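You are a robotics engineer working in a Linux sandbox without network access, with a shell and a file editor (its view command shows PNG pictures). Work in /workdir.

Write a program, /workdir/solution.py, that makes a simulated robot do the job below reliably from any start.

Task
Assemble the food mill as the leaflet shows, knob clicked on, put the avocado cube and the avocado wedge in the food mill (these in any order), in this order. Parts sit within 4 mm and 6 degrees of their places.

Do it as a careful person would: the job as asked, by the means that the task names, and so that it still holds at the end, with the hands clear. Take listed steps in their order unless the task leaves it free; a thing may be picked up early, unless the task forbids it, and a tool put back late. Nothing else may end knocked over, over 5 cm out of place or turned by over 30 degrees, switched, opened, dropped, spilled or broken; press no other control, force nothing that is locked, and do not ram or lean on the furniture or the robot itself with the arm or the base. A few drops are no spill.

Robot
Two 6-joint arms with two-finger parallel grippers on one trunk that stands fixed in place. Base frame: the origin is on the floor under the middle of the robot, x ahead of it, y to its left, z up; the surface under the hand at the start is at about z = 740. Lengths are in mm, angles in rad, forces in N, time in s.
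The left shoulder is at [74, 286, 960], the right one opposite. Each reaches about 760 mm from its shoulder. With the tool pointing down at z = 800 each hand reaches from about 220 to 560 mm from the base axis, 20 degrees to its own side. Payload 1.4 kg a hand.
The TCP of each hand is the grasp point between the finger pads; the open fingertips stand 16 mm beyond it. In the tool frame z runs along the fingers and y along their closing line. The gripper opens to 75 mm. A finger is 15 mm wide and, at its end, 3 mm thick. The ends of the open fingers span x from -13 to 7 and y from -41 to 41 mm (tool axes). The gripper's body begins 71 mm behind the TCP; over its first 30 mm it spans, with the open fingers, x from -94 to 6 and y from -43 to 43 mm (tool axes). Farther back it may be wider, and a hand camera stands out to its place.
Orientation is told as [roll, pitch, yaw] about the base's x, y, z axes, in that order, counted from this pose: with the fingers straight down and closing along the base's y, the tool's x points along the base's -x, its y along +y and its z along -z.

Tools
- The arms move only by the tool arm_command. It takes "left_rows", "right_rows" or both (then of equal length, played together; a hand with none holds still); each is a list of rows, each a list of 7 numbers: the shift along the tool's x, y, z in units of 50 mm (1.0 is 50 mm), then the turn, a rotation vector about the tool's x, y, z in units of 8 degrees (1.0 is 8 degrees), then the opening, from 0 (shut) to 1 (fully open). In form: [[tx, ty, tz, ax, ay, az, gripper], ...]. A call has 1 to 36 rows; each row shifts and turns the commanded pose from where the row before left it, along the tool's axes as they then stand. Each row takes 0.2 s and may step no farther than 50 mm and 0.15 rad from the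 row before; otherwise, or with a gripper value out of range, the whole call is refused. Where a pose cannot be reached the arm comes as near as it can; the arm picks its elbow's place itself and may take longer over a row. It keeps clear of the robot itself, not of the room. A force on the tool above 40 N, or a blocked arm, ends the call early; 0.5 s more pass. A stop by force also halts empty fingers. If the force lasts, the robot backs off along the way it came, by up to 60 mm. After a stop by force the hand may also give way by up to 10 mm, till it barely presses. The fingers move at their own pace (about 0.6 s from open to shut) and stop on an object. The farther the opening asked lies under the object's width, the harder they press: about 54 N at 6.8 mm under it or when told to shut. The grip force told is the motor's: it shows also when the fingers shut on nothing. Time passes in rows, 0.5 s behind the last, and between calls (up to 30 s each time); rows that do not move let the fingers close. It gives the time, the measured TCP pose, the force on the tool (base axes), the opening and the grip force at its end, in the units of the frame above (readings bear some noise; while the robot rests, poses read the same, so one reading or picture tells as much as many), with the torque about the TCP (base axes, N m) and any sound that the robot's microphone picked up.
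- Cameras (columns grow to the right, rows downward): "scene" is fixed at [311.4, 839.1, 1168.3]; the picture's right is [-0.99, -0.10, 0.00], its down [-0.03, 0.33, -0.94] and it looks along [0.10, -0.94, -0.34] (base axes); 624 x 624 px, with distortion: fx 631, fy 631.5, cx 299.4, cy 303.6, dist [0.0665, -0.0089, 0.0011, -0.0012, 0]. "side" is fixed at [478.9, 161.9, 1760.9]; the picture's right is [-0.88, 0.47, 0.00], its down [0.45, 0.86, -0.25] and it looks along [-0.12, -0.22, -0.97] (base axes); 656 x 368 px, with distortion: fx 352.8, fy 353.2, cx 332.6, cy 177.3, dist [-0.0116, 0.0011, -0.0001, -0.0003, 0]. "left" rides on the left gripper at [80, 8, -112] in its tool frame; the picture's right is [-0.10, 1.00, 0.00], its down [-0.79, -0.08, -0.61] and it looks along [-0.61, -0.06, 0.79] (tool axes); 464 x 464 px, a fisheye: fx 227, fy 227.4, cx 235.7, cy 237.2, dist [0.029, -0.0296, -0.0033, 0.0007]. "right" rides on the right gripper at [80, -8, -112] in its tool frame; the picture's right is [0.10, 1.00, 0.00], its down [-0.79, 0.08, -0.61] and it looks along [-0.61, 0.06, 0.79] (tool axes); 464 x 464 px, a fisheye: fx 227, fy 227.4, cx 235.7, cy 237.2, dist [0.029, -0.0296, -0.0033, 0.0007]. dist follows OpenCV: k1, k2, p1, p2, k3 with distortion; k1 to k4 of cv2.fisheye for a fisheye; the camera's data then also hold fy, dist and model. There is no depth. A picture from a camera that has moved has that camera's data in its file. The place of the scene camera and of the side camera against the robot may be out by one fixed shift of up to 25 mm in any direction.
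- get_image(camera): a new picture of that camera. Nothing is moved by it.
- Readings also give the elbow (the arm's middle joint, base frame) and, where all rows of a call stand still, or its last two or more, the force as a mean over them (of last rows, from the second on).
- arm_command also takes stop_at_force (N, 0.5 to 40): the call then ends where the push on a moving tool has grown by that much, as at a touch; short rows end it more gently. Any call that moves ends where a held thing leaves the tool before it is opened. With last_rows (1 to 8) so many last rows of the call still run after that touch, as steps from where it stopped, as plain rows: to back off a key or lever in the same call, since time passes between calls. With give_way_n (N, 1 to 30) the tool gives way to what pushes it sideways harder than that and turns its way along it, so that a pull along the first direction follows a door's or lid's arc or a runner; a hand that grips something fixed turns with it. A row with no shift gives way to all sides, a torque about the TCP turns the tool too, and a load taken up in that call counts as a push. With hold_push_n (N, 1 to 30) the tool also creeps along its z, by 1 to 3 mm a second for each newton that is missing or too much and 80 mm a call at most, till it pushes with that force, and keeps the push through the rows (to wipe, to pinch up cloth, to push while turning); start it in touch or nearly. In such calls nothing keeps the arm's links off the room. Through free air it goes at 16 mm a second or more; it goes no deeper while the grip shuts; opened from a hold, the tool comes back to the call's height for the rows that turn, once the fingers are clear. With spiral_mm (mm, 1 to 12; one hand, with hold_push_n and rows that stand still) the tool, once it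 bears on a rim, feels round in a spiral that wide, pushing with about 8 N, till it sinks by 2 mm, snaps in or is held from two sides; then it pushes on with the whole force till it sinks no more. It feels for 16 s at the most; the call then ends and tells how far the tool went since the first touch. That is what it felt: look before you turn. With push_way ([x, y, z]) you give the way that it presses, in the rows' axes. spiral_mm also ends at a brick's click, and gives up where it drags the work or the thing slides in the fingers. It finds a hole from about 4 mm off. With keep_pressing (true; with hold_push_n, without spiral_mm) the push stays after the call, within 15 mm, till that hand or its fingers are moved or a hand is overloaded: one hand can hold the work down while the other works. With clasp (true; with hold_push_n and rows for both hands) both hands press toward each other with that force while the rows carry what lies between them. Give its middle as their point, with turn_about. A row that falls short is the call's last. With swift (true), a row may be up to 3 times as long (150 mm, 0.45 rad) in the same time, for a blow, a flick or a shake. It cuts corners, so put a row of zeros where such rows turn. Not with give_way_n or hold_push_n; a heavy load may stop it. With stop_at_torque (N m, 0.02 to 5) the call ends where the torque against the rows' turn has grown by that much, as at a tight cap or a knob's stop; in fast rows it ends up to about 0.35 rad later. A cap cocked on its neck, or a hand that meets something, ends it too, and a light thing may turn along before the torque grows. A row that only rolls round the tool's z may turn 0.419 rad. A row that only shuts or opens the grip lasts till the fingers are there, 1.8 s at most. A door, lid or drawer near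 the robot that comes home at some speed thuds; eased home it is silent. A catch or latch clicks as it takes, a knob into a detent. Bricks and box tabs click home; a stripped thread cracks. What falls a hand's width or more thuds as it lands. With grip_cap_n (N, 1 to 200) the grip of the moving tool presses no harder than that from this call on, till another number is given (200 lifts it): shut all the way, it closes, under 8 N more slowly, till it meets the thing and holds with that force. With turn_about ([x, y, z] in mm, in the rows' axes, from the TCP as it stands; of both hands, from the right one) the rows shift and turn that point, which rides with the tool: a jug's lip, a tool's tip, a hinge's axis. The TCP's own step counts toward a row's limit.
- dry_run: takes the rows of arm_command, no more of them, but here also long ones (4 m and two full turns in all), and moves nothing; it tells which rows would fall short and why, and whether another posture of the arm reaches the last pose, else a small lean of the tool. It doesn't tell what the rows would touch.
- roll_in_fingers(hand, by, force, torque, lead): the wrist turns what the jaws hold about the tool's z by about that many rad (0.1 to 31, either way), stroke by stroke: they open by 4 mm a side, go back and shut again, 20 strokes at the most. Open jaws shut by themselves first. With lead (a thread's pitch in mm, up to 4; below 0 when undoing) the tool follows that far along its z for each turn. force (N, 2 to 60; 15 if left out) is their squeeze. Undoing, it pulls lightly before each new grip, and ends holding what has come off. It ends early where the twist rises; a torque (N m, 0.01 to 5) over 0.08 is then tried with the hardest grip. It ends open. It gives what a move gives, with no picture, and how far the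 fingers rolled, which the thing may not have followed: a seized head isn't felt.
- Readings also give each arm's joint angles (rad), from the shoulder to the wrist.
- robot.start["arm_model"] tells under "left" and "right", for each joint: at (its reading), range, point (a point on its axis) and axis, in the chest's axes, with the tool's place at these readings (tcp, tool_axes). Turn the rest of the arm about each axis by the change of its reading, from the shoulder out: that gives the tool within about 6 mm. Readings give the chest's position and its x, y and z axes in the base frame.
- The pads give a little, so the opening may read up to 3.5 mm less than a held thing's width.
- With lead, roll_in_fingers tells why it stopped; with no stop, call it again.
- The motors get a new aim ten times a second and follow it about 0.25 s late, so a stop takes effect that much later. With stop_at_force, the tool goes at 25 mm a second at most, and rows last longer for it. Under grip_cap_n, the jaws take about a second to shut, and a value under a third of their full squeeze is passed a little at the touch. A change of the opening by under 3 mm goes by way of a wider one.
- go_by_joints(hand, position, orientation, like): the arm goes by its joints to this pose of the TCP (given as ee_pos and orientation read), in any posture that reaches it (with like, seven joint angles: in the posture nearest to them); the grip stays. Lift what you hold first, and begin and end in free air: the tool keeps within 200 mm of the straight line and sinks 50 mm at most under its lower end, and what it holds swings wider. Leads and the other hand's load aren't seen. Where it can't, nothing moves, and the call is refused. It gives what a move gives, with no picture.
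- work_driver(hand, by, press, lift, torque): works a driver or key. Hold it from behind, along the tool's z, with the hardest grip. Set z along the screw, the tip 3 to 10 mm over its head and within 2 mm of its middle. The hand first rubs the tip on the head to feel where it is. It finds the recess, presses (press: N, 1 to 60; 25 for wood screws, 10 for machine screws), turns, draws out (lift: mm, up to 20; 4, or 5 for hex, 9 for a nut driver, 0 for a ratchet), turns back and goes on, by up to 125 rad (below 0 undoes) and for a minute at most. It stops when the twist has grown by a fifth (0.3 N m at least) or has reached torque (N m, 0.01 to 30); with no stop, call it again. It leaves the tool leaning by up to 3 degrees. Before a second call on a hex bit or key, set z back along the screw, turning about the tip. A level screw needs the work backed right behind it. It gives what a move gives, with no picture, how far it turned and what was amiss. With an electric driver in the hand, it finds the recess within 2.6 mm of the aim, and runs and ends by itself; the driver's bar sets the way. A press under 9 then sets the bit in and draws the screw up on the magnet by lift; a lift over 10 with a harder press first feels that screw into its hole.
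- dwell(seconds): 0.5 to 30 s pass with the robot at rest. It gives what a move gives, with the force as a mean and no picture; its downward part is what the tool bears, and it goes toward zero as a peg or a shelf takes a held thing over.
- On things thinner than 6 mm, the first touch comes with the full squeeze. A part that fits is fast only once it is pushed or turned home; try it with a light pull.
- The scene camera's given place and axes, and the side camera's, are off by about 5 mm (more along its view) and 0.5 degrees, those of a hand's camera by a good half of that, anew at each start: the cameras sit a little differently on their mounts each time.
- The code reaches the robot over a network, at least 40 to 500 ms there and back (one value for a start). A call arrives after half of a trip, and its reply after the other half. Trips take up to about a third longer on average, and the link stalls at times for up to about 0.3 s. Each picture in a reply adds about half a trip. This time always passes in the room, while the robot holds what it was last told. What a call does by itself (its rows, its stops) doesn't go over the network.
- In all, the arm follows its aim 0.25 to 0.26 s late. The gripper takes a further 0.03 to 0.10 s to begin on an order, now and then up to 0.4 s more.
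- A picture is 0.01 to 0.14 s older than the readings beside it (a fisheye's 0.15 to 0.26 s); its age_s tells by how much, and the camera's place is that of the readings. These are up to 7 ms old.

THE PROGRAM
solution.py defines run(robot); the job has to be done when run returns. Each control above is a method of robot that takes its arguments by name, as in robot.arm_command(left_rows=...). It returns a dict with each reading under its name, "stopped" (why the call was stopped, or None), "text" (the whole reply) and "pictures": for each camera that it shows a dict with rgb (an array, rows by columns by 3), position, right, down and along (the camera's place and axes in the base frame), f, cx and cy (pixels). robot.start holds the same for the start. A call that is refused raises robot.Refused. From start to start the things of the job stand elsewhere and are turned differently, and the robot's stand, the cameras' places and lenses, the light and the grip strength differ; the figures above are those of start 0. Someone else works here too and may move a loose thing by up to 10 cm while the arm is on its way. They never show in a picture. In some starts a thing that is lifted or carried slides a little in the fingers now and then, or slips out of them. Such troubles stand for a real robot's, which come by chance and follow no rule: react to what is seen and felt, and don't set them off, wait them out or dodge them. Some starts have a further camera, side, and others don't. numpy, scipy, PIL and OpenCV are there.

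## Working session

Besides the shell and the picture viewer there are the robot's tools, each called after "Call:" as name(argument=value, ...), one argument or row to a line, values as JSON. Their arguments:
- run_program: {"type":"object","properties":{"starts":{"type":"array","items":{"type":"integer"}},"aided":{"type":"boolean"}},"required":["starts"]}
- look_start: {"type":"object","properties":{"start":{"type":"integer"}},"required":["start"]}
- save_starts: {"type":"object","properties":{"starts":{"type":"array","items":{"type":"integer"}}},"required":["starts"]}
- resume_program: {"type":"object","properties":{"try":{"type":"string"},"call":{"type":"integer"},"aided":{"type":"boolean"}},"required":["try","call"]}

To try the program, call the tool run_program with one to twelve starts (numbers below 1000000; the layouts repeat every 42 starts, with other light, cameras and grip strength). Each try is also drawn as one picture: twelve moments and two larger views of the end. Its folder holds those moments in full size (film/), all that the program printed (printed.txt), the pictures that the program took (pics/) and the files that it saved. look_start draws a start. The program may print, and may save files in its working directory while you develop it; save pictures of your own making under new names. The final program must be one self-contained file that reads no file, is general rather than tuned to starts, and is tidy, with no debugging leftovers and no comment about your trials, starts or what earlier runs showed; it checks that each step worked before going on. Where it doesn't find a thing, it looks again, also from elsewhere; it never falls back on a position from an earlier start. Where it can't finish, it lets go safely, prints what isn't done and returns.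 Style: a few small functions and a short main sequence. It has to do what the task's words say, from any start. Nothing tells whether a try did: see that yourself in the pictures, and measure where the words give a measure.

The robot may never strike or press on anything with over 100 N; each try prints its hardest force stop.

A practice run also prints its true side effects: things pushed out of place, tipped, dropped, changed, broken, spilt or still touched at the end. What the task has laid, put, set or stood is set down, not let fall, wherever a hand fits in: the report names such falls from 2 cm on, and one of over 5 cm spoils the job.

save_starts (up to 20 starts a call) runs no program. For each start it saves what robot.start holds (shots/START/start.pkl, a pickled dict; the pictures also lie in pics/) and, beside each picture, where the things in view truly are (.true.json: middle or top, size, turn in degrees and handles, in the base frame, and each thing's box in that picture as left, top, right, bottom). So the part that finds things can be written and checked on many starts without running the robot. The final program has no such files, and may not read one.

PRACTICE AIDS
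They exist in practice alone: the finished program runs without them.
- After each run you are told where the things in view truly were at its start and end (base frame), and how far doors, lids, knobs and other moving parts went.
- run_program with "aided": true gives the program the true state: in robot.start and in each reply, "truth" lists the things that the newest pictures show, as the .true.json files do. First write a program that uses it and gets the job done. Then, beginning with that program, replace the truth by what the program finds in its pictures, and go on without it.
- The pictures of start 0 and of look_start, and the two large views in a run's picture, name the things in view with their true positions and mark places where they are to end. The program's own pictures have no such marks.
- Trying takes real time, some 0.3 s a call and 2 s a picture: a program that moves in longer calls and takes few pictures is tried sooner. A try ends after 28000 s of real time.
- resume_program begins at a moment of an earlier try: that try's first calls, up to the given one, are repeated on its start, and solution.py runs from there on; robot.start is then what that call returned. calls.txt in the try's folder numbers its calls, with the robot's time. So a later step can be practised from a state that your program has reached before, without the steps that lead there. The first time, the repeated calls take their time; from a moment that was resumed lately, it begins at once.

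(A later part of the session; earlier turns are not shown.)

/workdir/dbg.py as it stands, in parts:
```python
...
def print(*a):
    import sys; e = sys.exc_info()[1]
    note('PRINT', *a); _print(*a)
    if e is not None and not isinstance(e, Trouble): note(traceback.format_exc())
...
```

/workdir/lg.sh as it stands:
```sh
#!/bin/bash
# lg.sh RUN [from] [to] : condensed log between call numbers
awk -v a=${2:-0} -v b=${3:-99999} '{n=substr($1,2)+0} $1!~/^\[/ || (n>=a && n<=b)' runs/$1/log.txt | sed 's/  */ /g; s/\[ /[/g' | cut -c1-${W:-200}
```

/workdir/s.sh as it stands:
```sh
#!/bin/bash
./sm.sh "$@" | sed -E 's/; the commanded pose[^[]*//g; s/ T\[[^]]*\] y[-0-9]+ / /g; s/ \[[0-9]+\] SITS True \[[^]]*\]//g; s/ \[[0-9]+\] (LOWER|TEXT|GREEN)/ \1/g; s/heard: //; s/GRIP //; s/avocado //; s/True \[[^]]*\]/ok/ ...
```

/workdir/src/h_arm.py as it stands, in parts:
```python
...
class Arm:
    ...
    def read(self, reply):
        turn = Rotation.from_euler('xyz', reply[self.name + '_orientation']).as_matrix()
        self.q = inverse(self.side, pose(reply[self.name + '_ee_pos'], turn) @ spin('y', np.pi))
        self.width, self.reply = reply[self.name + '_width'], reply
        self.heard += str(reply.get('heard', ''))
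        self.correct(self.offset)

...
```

Call:
run_program(
  starts=[257,260,279,256,259,275,254,280,265,290],
  aided=true,
)

```text
start 257: the program ran to its end; ended at 853 s after 389 calls; force stops 0; side effects: none; picture: runs/040_start257/film.png
truly, at the start (base frame, mm): yellow pudding basin middle [378.0, 118.0, 776.0], turned -103.0 degrees; mill hopper middle [389.0, 335.0, 774.0], turned -91.0 degrees; sieve disc middle [544.0, -16.0, 793.0], turned -89.0 degrees; crank paddle middle [415.0, -53.0, 800.0], turned 5.0 degrees; coil spring middle [533.0, 114.0, 750.0], turned 29.0 degrees; lock knob middle [279.0, -192.0, 752.0], turned -165.0 degrees; avocado cube middle [240.0, -136.0, 756.0], turned -10.0 degrees; food mill top [390.0, 373.0, 765.0], turned 179.0 degrees; avocado wedge middle [298.0, -140.0, 756.0], turned 2.0 degrees; blue tasting dish middle [269.0, -138.0, 744.0], turned -4.0 degrees; oak peg board middle [407.0, -82.0, 757.0], turned -85.0 degrees; condensed milk tin middle [297.0, -275.0, 773.0], turned -90.0 degrees; sprinkles jar middle [382.0, -275.0, 777.0], turned -90.0 degrees; chocolate tub middle [507.0, -197.0, 767.0], turned -90.0 degrees; vanilla bottle middle [460.0, -283.0, 781.0], turned -90.0 degrees; wafer box middle [540.0, -283.0, 780.0], turned -90.0 degrees
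truly, at the end (base frame, mm): yellow pudding basin middle [379.0, 117.0, 776.0], turned -103.0 degrees; mill hopper middle [391.0, 153.0, 810.0], turned 71.0 degrees; sieve disc middle [380.0, 117.0, 833.0], turned -71.0 degrees; crank paddle middle [382.0, 109.0, 834.0], turned -78.0 degrees; coil spring middle [380.0, 118.0, 865.0], turned 108.0 degrees; lock knob middle [380.0, 117.0, 885.0], turned -69.0 degrees; avocado cube middle [406.0, 118.0, 798.0], turned 113.0 degrees; food mill top [379.0, 117.0, 802.0], turned -19.0 degrees; avocado wedge middle [354.0, 97.0, 807.0], turned 14.0 degrees; brown carton left bottom flap middle [310.0, -415.0, 748.0], turned to 0.0 degrees (shut 90.0, open 0.0); condensed milk tin middle [297.0, -275.0, 773.0], turned -90.0 degrees; brown carton front bottom flap middle [306.0, -440.0, 742.0], turned to 0.0 degrees (shut 90.0, open 0.0); sprinkles jar middle [382.0, -275.0, 777.0], turned -90.0 degrees; brown carton left wall middle [400.0, -415.0, 748.0], turned to 2.0 degrees (shut 90.0, open 0.0); brown carton middle [400.0, -440.0, 742.0], turned -90.0 degrees; vanilla bottle middle [460.0, -283.0, 781.0], turned -90.0 degrees
truly, parts that move: brown carton left bottom flap turns from 90 (shut) to 0 (open) degrees: 0 at the start, 0 to 0 on the way, 0 at the end; brown carton front bottom flap turns from 90 (shut) to 0 (open) degrees: 0 at the start, 0 to 0 on the way, 0 at the end; brown carton left wall turns from 90 (shut) to 0 (open) degrees: 2 at the start, 2 to 2 on the way, 2 at the end; brown carton left top flap turns from 90 (shut) to 0 (open) degrees: 0 at the start, 0 to 0 on the way, 0 at the end; brown carton front top flap turns from 90 (shut) to 0 (open) degrees: 0 at the start, 0 to 0 on the way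, 0 at the end
The mill is assembled and both pieces of avocado are in it.

start 260: the program ran to its end; ended at 822 s after 396 calls; force stops 0; side effects: none; picture: runs/040_start260/film.png
truly, at the start (base frame, mm): yellow pudding basin middle [436.0, -28.0, 776.0], turned 88.0 degrees; mill hopper middle [397.0, 163.0, 774.0], turned 172.0 degrees; sieve disc middle [529.0, -187.0, 793.0], turned 15.0 degrees; crank paddle middle [275.0, -95.0, 767.0], turned -55.0 degrees; coil spring middle [254.0, -304.0, 750.0], turned -79.0 degrees; lock knob middle [310.0, -243.0, 752.0], turned -112.0 degrees; avocado cube middle [259.0, -222.0, 756.0], turned 96.0 degrees; food mill top [435.0, 158.0, 765.0], turned 82.0 degrees; avocado wedge middle [248.0, -166.0, 756.0], turned 108.0 degrees; blue tasting dish middle [253.0, -194.0, 744.0], turned 102.0 degrees; oak peg board middle [386.0, -237.0, 757.0], turned -82.0 degrees; condensed milk tin middle [297.0, -425.0, 773.0], turned -90.0 degrees; sprinkles jar middle [382.0, -425.0, 777.0], turned -90.0 degrees; chocolate tub middle [507.0, -347.0, 767.0], turned -90.0 degrees; vanilla bottle middle [460.0, -433.0, 781.0], turned -90.0 degrees; wafer box middle [540.0, -433.0, 780.0], turned -90.0 degrees
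truly, at the end (base frame, mm): yellow pudding basin middle [436.0, -28.0, 776.0], turned 88.0 degrees; mill hopper middle [417.0, 5.0, 810.0], turned 121.0 degrees; sieve disc middle [437.0, -27.0, 833.0], turned 28.0 degrees; crank paddle middle [445.0, -24.0, 834.0], turned 22.0 degrees; coil spring middle [437.0, -27.0, 865.0], turned -57.0 degrees; lock knob middle [437.0, -27.0, 885.0], turned 135.0 degrees; avocado cube middle [404.0, -45.0, 813.0], turned 140.0 degrees; food mill top [436.0, -28.0, 802.0], turned 31.0 degrees; avocado wedge middle [413.0, -12.0, 802.0], turned -10.0 degrees; condensed milk tin middle [297.0, -425.0, 773.0], turned -90.0 degrees; sprinkles jar middle [382.0, -425.0, 777.0], turned -90.0 degrees; vanilla bottle middle [460.0, -433.0, 781.0], turned -90.0 degrees; brown carton left bottom flap middle [310.0, -565.0, 748.0], turned to 0.0 degrees (shut 90.0, open 0.0); oak peg board middle [387.0, -237.0, 757.0], turned -82.0 degrees; chocolate tub middle [507.0, -347.0, 767.0], turned -90.0 degrees; brown carton front bottom flap middle [306.0, -590.0, 742.0], turned to 0.0 degrees (shut 90.0, open 0.0)
truly, parts that move: brown carton left bottom flap turns from 90 (shut) to 0 (open) degrees: 0 at the start, 0 to 0 on the way, 0 at the end; brown carton left wall turns from 90 (shut) to 0 (open) degrees: 2 at the start, 2 to 2 on the way, 2 at the end; brown carton front bottom flap turns from 90 (shut) to 0 (open) degrees: 0 at the start, 0 to 0 on the way, 0 at the end; brown carton left top flap turns from 90 (shut) to 0 (open) degrees: 0 at the start, 0 to 0 on the way, 0 at the end
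The mill is assembled and both pieces of avocado are in it.

start 279: the program ran to its end; ended at 798 s after 387 calls; force stops 0; side effects: none; picture: runs/040_start279/film.png
truly, at the start (base frame, mm): yellow pudding basin middle [544.0, -27.0, 776.0], turned -81.0 degrees; mill hopper middle [391.0, 190.0, 774.0], turned 95.0 degrees; sieve disc middle [634.0, -220.0, 793.0], turned -87.0 degrees; crank paddle middle [316.0, -230.0, 767.0], turned 132.0 degrees; coil spring middle [403.0, -18.0, 750.0], turned 60.0 degrees; lock knob middle [396.0, -279.0, 749.0], turned -27.0 degrees; avocado cube middle [340.0, -146.0, 756.0], turned 54.0 degrees; food mill top [395.0, 153.0, 765.0], turned 5.0 degrees; avocado wedge middle [368.0, -96.0, 756.0], turned 66.0 degrees; blue tasting dish middle [354.0, -121.0, 744.0], turned 60.0 degrees; oak peg board middle [487.0, -235.0, 757.0], turned -94.0 degrees; condensed milk tin middle [397.0, -425.0, 773.0], turned -90.0 degrees; sprinkles jar middle [482.0, -425.0, 777.0], turned -90.0 degrees; chocolate tub middle [607.0, -347.0, 767.0], turned -90.0 degrees; vanilla bottle middle [560.0, -433.0, 781.0], turned -90.0 degrees
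truly, at the end (base frame, mm): yellow pudding basin middle [545.0, -27.0, 776.0], turned -81.0 degrees; mill hopper middle [527.0, 6.0, 810.0], turned 118.0 degrees; sieve disc middle [545.0, -27.0, 833.0], turned -73.0 degrees; crank paddle middle [550.0, -21.0, 834.0], turned 49.0 degrees; coil spring middle [546.0, -27.0, 865.0], turned 51.0 degrees; lock knob middle [545.0, -27.0, 885.0], turned -37.0 degrees; avocado cube middle [554.0, -61.0, 813.0], turned 79.0 degrees; food mill top [545.0, -28.0, 802.0], turned 28.0 degrees; avocado wedge middle [513.0, -35.0, 803.0], turned 19.0 degrees; condensed milk tin middle [397.0, -425.0, 773.0], turned -90.0 degrees; sprinkles jar middle [482.0, -425.0, 777.0], turned -90.0 degrees; brown carton left bottom flap middle [410.0, -565.0, 748.0], turned to 0.0 degrees (shut 90.0, open 0.0); brown carton front bottom flap middle [406.0, -590.0, 742.0], turned to 0.0 degrees (shut 90.0, open 0.0); vanilla bottle middle [560.0, -433.0, 781.0], turned -90.0 degrees; oak peg board middle [487.0, -235.0, 757.0], turned -94.0 degrees; brown carton left wall middle [500.0, -565.0, 748.0], turned to 2.0 degrees (shut 90.0, open 0.0)
truly, parts that move: brown carton left bottom flap turns from 90 (shut) to 0 (open) degrees: 0 at the start, 0 to 0 on the way, 0 at the end; brown carton front bottom flap turns from 90 (shut) to 0 (open) degrees: 0 at the start, 0 to 0 on the way, 0 at the end; brown carton left wall turns from 90 (shut) to 0 (open) degrees: 2 at the start, 2 to 2 on the way, 2 at the end
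The mill is assembled and both pieces of avocado are in it.

start 256: the program ran to its end; ended at 733 s after 379 calls; force stops 0; side effects: none; picture: runs/040_start256/film.png
truly, at the start (base frame, mm): yellow pudding basin middle [556.0, 130.0, 776.0], turned -179.0 degrees; mill hopper middle [495.0, 348.0, 774.0], turned 97.0 degrees; sieve disc middle [583.0, -14.0, 793.0], turned -82.0 degrees; crank paddle middle [343.0, -10.0, 767.0], turned 33.0 degrees; coil spring middle [492.0, -166.0, 750.0], turned -147.0 degrees; lock knob middle [470.0, 14.0, 761.0], turned 36.0 degrees; avocado cube middle [361.0, 131.0, 756.0], turned -172.0 degrees; food mill top [500.0, 310.0, 765.0], turned 7.0 degrees; avocado wedge middle [305.0, 117.0, 756.0], turned -160.0 degrees; brown carton left bottom flap middle [360.0, -415.0, 748.0], turned to 0.0 degrees (shut 90.0, open 0.0); brown carton front bottom flap middle [356.0, -440.0, 742.0], turned to 0.0 degrees (shut 90.0, open 0.0); condensed milk tin middle [347.0, -275.0, 773.0], turned -90.0 degrees; blue tasting dish middle [333.0, 124.0, 744.0], turned -166.0 degrees; brown carton left wall middle [450.0, -415.0, 748.0], turned to 2.0 degrees (shut 90.0, open 0.0); sprinkles jar middle [432.0, -275.0, 777.0], turned -90.0 degrees; brown carton middle [450.0, -440.0, 742.0], turned -90.0 degrees
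truly, at the end (base frame, mm): yellow pudding basin middle [556.0, 130.0, 776.0], turned -179.0 degrees; mill hopper middle [530.0, 158.0, 810.0], turned 132.0 degrees; sieve disc middle [556.0, 130.0, 833.0], turned -66.0 degrees; crank paddle middle [561.0, 136.0, 834.0], turned 54.0 degrees; coil spring middle [556.0, 130.0, 865.0], turned -111.0 degrees; lock knob middle [556.0, 130.0, 885.0], turned 55.0 degrees; avocado cube middle [528.0, 104.0, 810.0], turned -152.0 degrees; food mill top [555.0, 130.0, 802.0], turned 42.0 degrees; avocado wedge middle [531.0, 140.0, 800.0], turned 163.0 degrees; condensed milk tin middle [347.0, -275.0, 773.0], turned -90.0 degrees; brown carton left bottom flap middle [360.0, -415.0, 748.0], turned to 0.0 degrees (shut 90.0, open 0.0); brown carton front bottom flap middle [356.0, -440.0, 742.0], turned to 0.0 degrees (shut 90.0, open 0.0); sprinkles jar middle [432.0, -275.0, 777.0], turned -90.0 degrees; brown carton left wall middle [450.0, -415.0, 748.0], turned to 2.0 degrees (shut 90.0, open 0.0); brown carton middle [450.0, -440.0, 742.0], turned -90.0 degrees; brown carton back bottom flap middle [356.0, -590.0, 751.0], turned to 0.0 degrees (shut 90.0, open 0.0)
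truly, parts that move: brown carton left bottom flap turns from 90 (shut) to 0 (open) degrees: 0 at the start, 0 to 0 on the way, 0 at the end; brown carton front bottom flap turns from 90 (shut) to 0 (open) degrees: 0 at the start, 0 to 0 on the way, 0 at the end; brown carton left wall turns from 90 (shut) to 0 (open) degrees: 2 at the start, 2 to 2 on the way, 2 at the end; brown carton back bottom flap turns from 90 (shut) to 0 (open) degrees: 0 at the start, 0 to 0 on the way, 0 at the end; brown carton left top flap turns from 90 (shut) to 0 (open) degrees: 0 at the start, 0 to 0 on the way, 0 at the end; brown carton front top flap turns from 90 (shut) to 0 (open) degrees: 0 at the start, 0 to 0 on the way, 0 at the end
The mill is assembled and both pieces of avocado are in it.

start 259: the program ran to its end; ended at 745 s after 406 calls; force stops 0; side effects: none; picture: runs/040_start259/film.png
truly, at the start (base frame, mm): yellow pudding basin middle [528.0, 102.0, 776.0], turned -73.0 degrees; mill hopper middle [555.0, 346.0, 774.0], turned 78.0 degrees; sieve disc middle [638.0, -69.0, 793.0], turned -77.0 degrees; crank paddle middle [510.0, -94.0, 800.0], turned 0.0 degrees; coil spring middle [557.0, -259.0, 750.0], turned -33.0 degrees; lock knob middle [659.0, 97.0, 749.0], turned -96.0 degrees; avocado cube middle [334.0, -165.0, 756.0], turned 35.0 degrees; food mill top [547.0, 308.0, 765.0], turned -12.0 degrees; avocado wedge middle [377.0, -126.0, 756.0], turned 47.0 degrees; blue tasting dish middle [355.0, -146.0, 744.0], turned 41.0 degrees; oak peg board middle [500.0, -122.0, 757.0], turned -90.0 degrees; condensed milk tin middle [397.0, -325.0, 773.0], turned -90.0 degrees; sprinkles jar middle [482.0, -325.0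, 777.0], turned -90.0 degrees; chocolate tub middle [607.0, -247.0, 767.0], turned -90.0 degrees; vanilla bottle middle [560.0, -333.0, 781.0], turned -90.0 degrees; can lid middle [530.0, 670.0, 752.0], turned -90.0 degrees
truly, at the end (base frame, mm): yellow pudding basin middle [528.0, 102.0, 776.0], turned -73.0 degrees; mill hopper middle [566.0, 103.0, 810.0], turned 2.0 degrees; sieve disc middle [528.0, 101.0, 833.0], turned -59.0 degrees; crank paddle middle [536.0, 100.0, 834.0], turned -7.0 degrees; coil spring middle [527.0, 101.0, 865.0], turned 19.0 degrees; lock knob middle [528.0, 101.0, 885.0], turned -149.0 degrees; avocado cube middle [501.0, 120.0, 803.0], turned 59.0 degrees; food mill top [528.0, 101.0, 802.0], turned -88.0 degrees; avocado wedge middle [511.0, 81.0, 814.0], turned 44.0 degrees; condensed milk tin middle [397.0, -325.0, 773.0], turned -90.0 degrees; brown carton left bottom flap middle [410.0, -465.0, 748.0], turned to 0.0 degrees (shut 90.0, open 0.0); brown carton front bottom flap middle [406.0, -490.0, 742.0], turned to 0.0 degrees (shut 90.0, open 0.0); sprinkles jar middle [482.0, -325.0, 777.0], turned -90.0 degrees; brown carton left wall middle [500.0, -465.0, 748.0], turned to 2.0 degrees (shut 90.0, open 0.0); brown carton middle [500.0, -490.0, 742.0], turned -90.0 degrees; vanilla bottle middle [560.0, -333.0, 781.0], turned -90.0 degrees
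truly, parts that move: brown carton left bottom flap turns from 90 (shut) to 0 (open) degrees: 0 at the start, 0 to 0 on the way, 0 at the end; brown carton front bottom flap turns from 90 (shut) to 0 (open) degrees: 0 at the start, 0 to 0 on the way, 0 at the end; brown carton left wall turns from 90 (shut) to 0 (open) degrees: 2 at the start, 2 to 2 on the way, 2 at the end; brown carton left top flap turns from 90 (shut) to 0 (open) degrees: 0 at the start, 0 to 0 on the way, 0 at the end
The mill is assembled and both pieces of avocado are in it.

start 275: the program ran to its end; ended at 1190 s after 525 calls; force stops 0; side effects: none; picture: runs/040_start275/film.png
truly, at the start (base frame, mm): yellow pudding basin middle [393.0, -75.0, 776.0], turned -174.0 degrees; mill hopper middle [454.0, 169.0, 774.0], turned 112.0 degrees; sieve disc middle [636.0, -215.0, 793.0], turned -104.0 degrees; crank paddle middle [588.0, -50.0, 767.0], turned 30.0 degrees; coil spring middle [684.0, -78.0, 747.0], turned 47.0 degrees; lock knob middle [656.0, -124.0, 749.0], turned -93.0 degrees; avocado cube middle [381.0, -263.0, 756.0], turned -86.0 degrees; food mill top [468.0, 134.0, 765.0], turned 22.0 degrees; avocado wedge middle [391.0, -320.0, 756.0], turned -74.0 degrees; blue tasting dish middle [386.0, -291.0, 744.0], turned -80.0 degrees; oak peg board middle [500.0, -272.0, 757.0], turned -90.0 degrees; condensed milk tin middle [397.0, -475.0, 773.0], turned -90.0 degrees; can lid middle [530.0, 520.0, 752.0], turned -90.0 degrees; sprinkles jar middle [482.0, -475.0, 777.0], turned -90.0 degrees; churn bridge middle [605.0, 433.0, 759.0], turned 0.0 degrees; bridge rest middle [605.0, 433.0, 747.0], turned 0.0 degrees
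truly, at the end (base frame, mm): yellow pudding basin middle [393.0, -75.0, 776.0], turned -174.0 degrees; mill hopper middle [368.0, -47.0, 810.0], turned 132.0 degrees; sieve disc middle [394.0, -73.0, 833.0], turned -24.0 degrees; crank paddle middle [399.0, -80.0, 834.0], turned -57.0 degrees; coil spring middle [394.0, -73.0, 865.0], turned -70.0 degrees; lock knob middle [394.0, -73.0, 885.0], turned -42.0 degrees; avocado cube middle [421.0, -62.0, 798.0], turned -55.0 degrees; food mill top [393.0, -75.0, 802.0], turned 42.0 degrees; avocado wedge middle [364.0, -67.0, 812.0], turned -12.0 degrees; condensed milk tin middle [397.0, -475.0, 773.0], turned -90.0 degrees; blue tasting dish middle [387.0, -290.0, 744.0], turned -80.0 degrees; sprinkles jar middle [482.0, -475.0, 777.0], turned -90.0 degrees; oak peg board middle [500.0, -272.0, 757.0], turned -90.0 degrees; vanilla bottle middle [560.0, -483.0, 781.0], turned -90.0 degrees; brown carton left bottom flap middle [410.0, -615.0, 748.0], turned to 0.0 degrees (shut 90.0, open 0.0); brown carton front bottom flap middle [406.0, -640.0, 742.0], turned to 0.0 degrees (shut 90.0, open 0.0)
truly, parts that move: brown carton left bottom flap turns from 90 (shut) to 0 (open) degrees: 0 at the start, 0 to 0 on the way, 0 at the end; brown carton front bottom flap turns from 90 (shut) to 0 (open) degrees: 0 at the start, 0 to 0 on the way, 0 at the end
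Trouble: the spring is not in its place.
The mill is assembled and both pieces of avocado are in it.

start 254: the program ran to its end; ended at 849 s after 382 calls; force stops 0; side effects: none; picture: runs/040_start254/film.png
truly, at the start (base frame, mm): yellow pudding basin middle [491.0, 20.0, 776.0], turned -92.0 degrees; mill hopper middle [432.0, 249.0, 774.0], turned 108.0 degrees; sieve disc middle [580.0, -140.0, 793.0], turned -90.0 degrees; crank paddle middle [461.0, -186.0, 800.0], turned 5.0 degrees; coil spring middle [267.0, -219.0, 754.0], turned 11.0 degrees; lock knob middle [257.0, -138.0, 749.0], turned 74.0 degrees; avocado cube middle [325.0, -273.0, 756.0], turned 120.0 degrees; food mill top [444.0, 213.0, 765.0], turned 18.0 degrees; avocado wedge middle [291.0, -226.0, 756.0], turned 132.0 degrees; blue tasting dish middle [308.0, -250.0, 744.0], turned 126.0 degrees; condensed milk tin middle [347.0, -375.0, 773.0], turned -90.0 degrees; sprinkles jar middle [432.0, -375.0, 777.0], turned -90.0 degrees; oak peg board middle [453.0, -214.0, 757.0], turned -85.0 degrees; vanilla bottle middle [510.0, -383.0, 781.0], turned -90.0 degrees; chocolate tub middle [557.0, -297.0, 767.0], turned -90.0 degrees; brown carton left bottom flap middle [360.0, -515.0, 748.0], turned to 0.0 degrees (shut 90.0, open 0.0)
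truly, at the end (base frame, mm): yellow pudding basin middle [491.0, 20.0, 776.0], turned -92.0 degrees; mill hopper middle [459.0, 39.0, 810.0], turned 150.0 degrees; sieve disc middle [493.0, 20.0, 833.0], turned -70.0 degrees; crank paddle middle [498.0, 25.0, 834.0], turned 50.0 degrees; coil spring middle [494.0, 19.0, 865.0], turned 35.0 degrees; lock knob middle [493.0, 20.0, 885.0], turned 116.0 degrees; avocado cube middle [491.0, -12.0, 811.0], turned 165.0 degrees; food mill top [492.0, 20.0, 802.0], turned 60.0 degrees; avocado wedge middle [473.0, 43.0, 799.0], turned 141.0 degrees; condensed milk tin middle [347.0, -375.0, 773.0], turned -90.0 degrees; sprinkles jar middle [432.0, -375.0, 777.0], turned -90.0 degrees; brown carton left bottom flap middle [360.0, -515.0, 748.0], turned to 0.0 degrees (shut 90.0, open 0.0); blue tasting dish middle [308.0, -250.0, 744.0], turned 126.0 degrees; brown carton front bottom flap middle [356.0, -540.0, 742.0], turned to 0.0 degrees (shut 90.0, open 0.0); vanilla bottle middle [510.0, -383.0, 781.0], turned -90.0 degrees; brown carton left wall middle [450.0, -515.0, 748.0], turned to 2.0 degrees (shut 90.0, open 0.0)
truly, parts that move: brown carton left bottom flap turns from 90 (shut) to 0 (open) degrees: 0 at the start, 0 to 0 on the way, 0 at the end; brown carton front bottom flap turns from 90 (shut) to 0 (open) degrees: 0 at the start, 0 to 0 on the way, 0 at the end; brown carton left wall turns from 90 (shut) to 0 (open) degrees: 2 at the start, 2 to 2 on the way, 2 at the end; brown carton left top flap turns from 90 (shut) to 0 (open) degrees: 0 at the start, 0 to 0 on the way, 0 at the end
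The mill is assembled and both pieces of avocado are in it.

start 280: the program ran to its end; ended at 870 s after 471 calls; force stops 0; side effects: none; picture: runs/040_start280/film.png
truly, at the start (base frame, mm): yellow pudding basin middle [577.0, -11.0, 776.0], turned -96.0 degrees; mill hopper middle [470.0, 181.0, 774.0], turned -2.0 degrees; sieve disc middle [407.0, 9.0, 793.0], turned 153.0 degrees; crank paddle middle [432.0, -327.0, 767.0], turned -163.0 degrees; coil spring middle [569.0, -270.0, 750.0], turned 126.0 degrees; lock knob middle [609.0, -256.0, 749.0], turned 11.0 degrees; avocado cube middle [369.0, -218.0, 756.0], turned -117.0 degrees; food mill top [432.0, 182.0, 765.0], turned -92.0 degrees; avocado wedge middle [348.0, -272.0, 756.0], turned -105.0 degrees; blue tasting dish middle [359.0, -245.0, 744.0], turned -111.0 degrees; condensed milk tin middle [397.0, -425.0, 773.0], turned -90.0 degrees; sprinkles jar middle [482.0, -425.0, 777.0], turned -90.0 degrees; oak peg board middle [500.0, -222.0, 757.0], turned -90.0 degrees; vanilla bottle middle [560.0, -433.0, 781.0], turned -90.0 degrees; chocolate tub middle [607.0, -347.0, 767.0], turned -90.0 degrees; brown carton left bottom flap middle [410.0, -565.0, 748.0], turned to 0.0 degrees (shut 90.0, open 0.0)
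truly, at the end (base frame, mm): yellow pudding basin middle [577.0, -11.0, 776.0], turned -96.0 degrees; mill hopper middle [559.0, -44.0, 810.0], turned -120.0 degrees; sieve disc middle [579.0, -11.0, 833.0], turned 113.0 degrees; crank paddle middle [588.0, -13.0, 834.0], turned -10.0 degrees; coil spring middle [580.0, -10.0, 865.0], turned 154.0 degrees; lock knob middle [579.0, -11.0, 885.0], turned 40.0 degrees; avocado cube middle [554.0, -39.0, 812.0], turned -58.0 degrees; food mill top [578.0, -11.0, 802.0], turned 150.0 degrees; avocado wedge middle [556.0, 4.0, 805.0], turned -176.0 degrees; condensed milk tin middle [397.0, -425.0, 773.0], turned -90.0 degrees; sprinkles jar middle [482.0, -425.0, 777.0], turned -90.0 degrees; blue tasting dish middle [360.0, -245.0, 744.0], turned -111.0 degrees; brown carton left bottom flap middle [410.0, -565.0, 748.0], turned to 0.0 degrees (shut 90.0, open 0.0); brown carton front bottom flap middle [406.0, -590.0, 742.0], turned to 0.0 degrees (shut 90.0, open 0.0); vanilla bottle middle [560.0, -433.0, 781.0], turned -90.0 degrees; brown carton left wall middle [500.0, -565.0, 748.0], turned to 2.0 degrees (shut 90.0, open 0.0)
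truly, parts that move: brown carton left bottom flap turns from 90 (shut) to 0 (open) degrees: 0 at the start, 0 to 0 on the way, 0 at the end; brown carton front bottom flap turns from 90 (shut) to 0 (open) degrees: 0 at the start, 0 to 0 on the way, 0 at the end; brown carton left wall turns from 90 (shut) to 0 (open) degrees: 2 at the start, 2 to 2 on the way, 2 at the end
The mill is assembled and both pieces of avocado are in it.

start 265: the program ran to its end; ended at 1015 s after 474 calls; force stops 0; side effects: none; picture: runs/040_start265/film.png
truly, at the start (base frame, mm): yellow pudding basin middle [524.0, -95.0, 776.0], turned -89.0 degrees; mill hopper middle [443.0, 131.0, 774.0], turned 78.0 degrees; sieve disc middle [627.0, -296.0, 793.0], turned -88.0 degrees; crank paddle middle [494.0, -278.0, 800.0], turned -6.0 degrees; coil spring middle [406.0, -30.0, 750.0], turned -127.0 degrees; lock knob middle [632.0, -128.0, 749.0], turned -61.0 degrees; avocado cube middle [357.0, -197.0, 756.0], turned 102.0 degrees; food mill top [435.0, 94.0, 765.0], turned -12.0 degrees; avocado wedge middle [340.0, -141.0, 756.0], turned 114.0 degrees; blue tasting dish middle [348.0, -169.0, 744.0], turned 108.0 degrees; oak peg board middle [481.0, -305.0, 757.0], turned -96.0 degrees; condensed milk tin middle [397.0, -475.0, 773.0], turned -90.0 degrees; sprinkles jar middle [482.0, -475.0, 777.0], turned -90.0 degrees; chocolate tub middle [607.0, -397.0, 767.0], turned -90.0 degrees; vanilla bottle middle [560.0, -483.0, 781.0], turned -90.0 degrees; brown carton left bottom flap middle [410.0, -615.0, 748.0], turned to 0.0 degrees (shut 90.0, open 0.0)
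truly, at the end (base frame, mm): yellow pudding basin middle [524.0, -95.0, 776.0], turned -89.0 degrees; mill hopper middle [560.0, -83.0, 810.0], turned 21.0 degrees; sieve disc middle [524.0, -97.0, 833.0], turned -78.0 degrees; crank paddle middle [532.0, -94.0, 834.0], turned 21.0 degrees; coil spring middle [524.0, -97.0, 865.0], turned -139.0 degrees; lock knob middle [524.0, -97.0, 885.0], turned -123.0 degrees; avocado cube middle [500.0, -82.0, 801.0], turned 71.0 degrees; food mill top [524.0, -96.0, 802.0], turned -69.0 degrees; avocado wedge middle [503.0, -117.0, 809.0], turned 46.0 degrees; condensed milk tin middle [397.0, -475.0, 773.0], turned -90.0 degrees; sprinkles jar middle [482.0, -475.0, 777.0], turned -90.0 degrees; oak peg board middle [478.0, -305.0, 757.0], turned -95.0 degrees; blue tasting dish middle [348.0, -169.0, 744.0], turned 108.0 degrees; brown carton left bottom flap middle [410.0, -615.0, 748.0], turned to 0.0 degrees (shut 90.0, open 0.0); vanilla bottle middle [560.0, -483.0, 781.0], turned -90.0 degrees; can lid middle [530.0, 520.0, 752.0], turned -90.0 degrees
truly, parts that move: brown carton left bottom flap turns from 90 (shut) to 0 (open) degrees: 0 at the start, 0 to 0 on the way, 0 at the end; brown carton front bottom flap turns from 90 (shut) to 0 (open) degrees: 0 at the start, 0 to 0 on the way, 0 at the end; brown carton left wall turns from 90 (shut) to 0 (open) degrees: 2 at the start, 2 to 2 on the way, 2 at the end
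Trouble: the right arm stopped: stopped in row 11 (right hand): the held thing left the tool; the commanded pose is now the measured one.
The mill is assembled and both pieces of avocado are in it.

start 290: the program ran to its end; ended at 849 s after 430 calls; force stops 0; side effects: none; picture: runs/040_start290/film.png
truly, at the start (base frame, mm): yellow pudding basin middle [520.0, -89.0, 776.0], turned -103.0 degrees; mill hopper middle [453.0, 147.0, 774.0], turned -136.0 degrees; sieve disc middle [634.0, -275.0, 793.0], turned -78.0 degrees; crank paddle middle [341.0, -181.0, 767.0], turned -78.0 degrees; coil spring middle [674.0, -174.0, 750.0], turned 16.0 degrees; lock knob middle [407.0, -229.0, 749.0], turned -89.0 degrees; avocado cube middle [382.0, -338.0, 756.0], turned -136.0 degrees; food mill top [480.0, 174.0, 765.0], turned 134.0 degrees; avocado wedge middle [345.0, -382.0, 756.0], turned -124.0 degrees; blue tasting dish middle [364.0, -360.0, 744.0], turned -130.0 degrees; condensed milk tin middle [397.0, -475.0, 773.0], turned -90.0 degrees; oak peg board middle [500.0, -272.0, 757.0], turned -90.0 degrees; sprinkles jar middle [482.0, -475.0, 777.0], turned -90.0 degrees; vanilla bottle middle [560.0, -483.0, 781.0], turned -90.0 degrees; chocolate tub middle [607.0, -397.0, 767.0], turned -90.0 degrees; brown carton left bottom flap middle [410.0, -615.0, 748.0], turned to 0.0 degrees (shut 90.0, open 0.0)
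truly, at the end (base frame, mm): yellow pudding basin middle [520.0, -89.0, 776.0], turned -103.0 degrees; mill hopper middle [492.0, -65.0, 810.0], turned 139.0 degrees; sieve disc middle [522.0, -89.0, 833.0], turned -67.0 degrees; crank paddle middle [526.0, -95.0, 834.0], turned -53.0 degrees; coil spring middle [521.0, -89.0, 865.0], turned 19.0 degrees; lock knob middle [522.0, -89.0, 885.0], turned -28.0 degrees; avocado cube middle [520.0, -112.0, 795.0], turned -127.0 degrees; food mill top [520.0, -90.0, 802.0], turned 49.0 degrees; avocado wedge middle [489.0, -74.0, 809.0], turned 163.0 degrees; condensed milk tin middle [397.0, -475.0, 773.0], turned -90.0 degrees; blue tasting dish middle [364.0, -360.0, 744.0], turned -130.0 degrees; sprinkles jar middle [482.0, -475.0, 777.0], turned -90.0 degrees; brown carton left bottom flap middle [410.0, -615.0, 748.0], turned to 0.0 degrees (shut 90.0, open 0.0); oak peg board middle [500.0, -272.0, 757.0], turned -90.0 degrees; can lid middle [530.0, 520.0, 752.0], turned -90.0 degrees; vanilla bottle middle [560.0, -483.0, 781.0], turned -90.0 degrees
truly, parts that move: brown carton left bottom flap turns from 90 (shut) to 0 (open) degrees: 0 at the start, 0 to 0 on the way, 0 at the end; brown carton front bottom flap turns from 90 (shut) to 0 (open) degrees: 0 at the start, 0 to 0 on the way, 0 at the end
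The mill is assembled and both pieces of avocado are in it.
```

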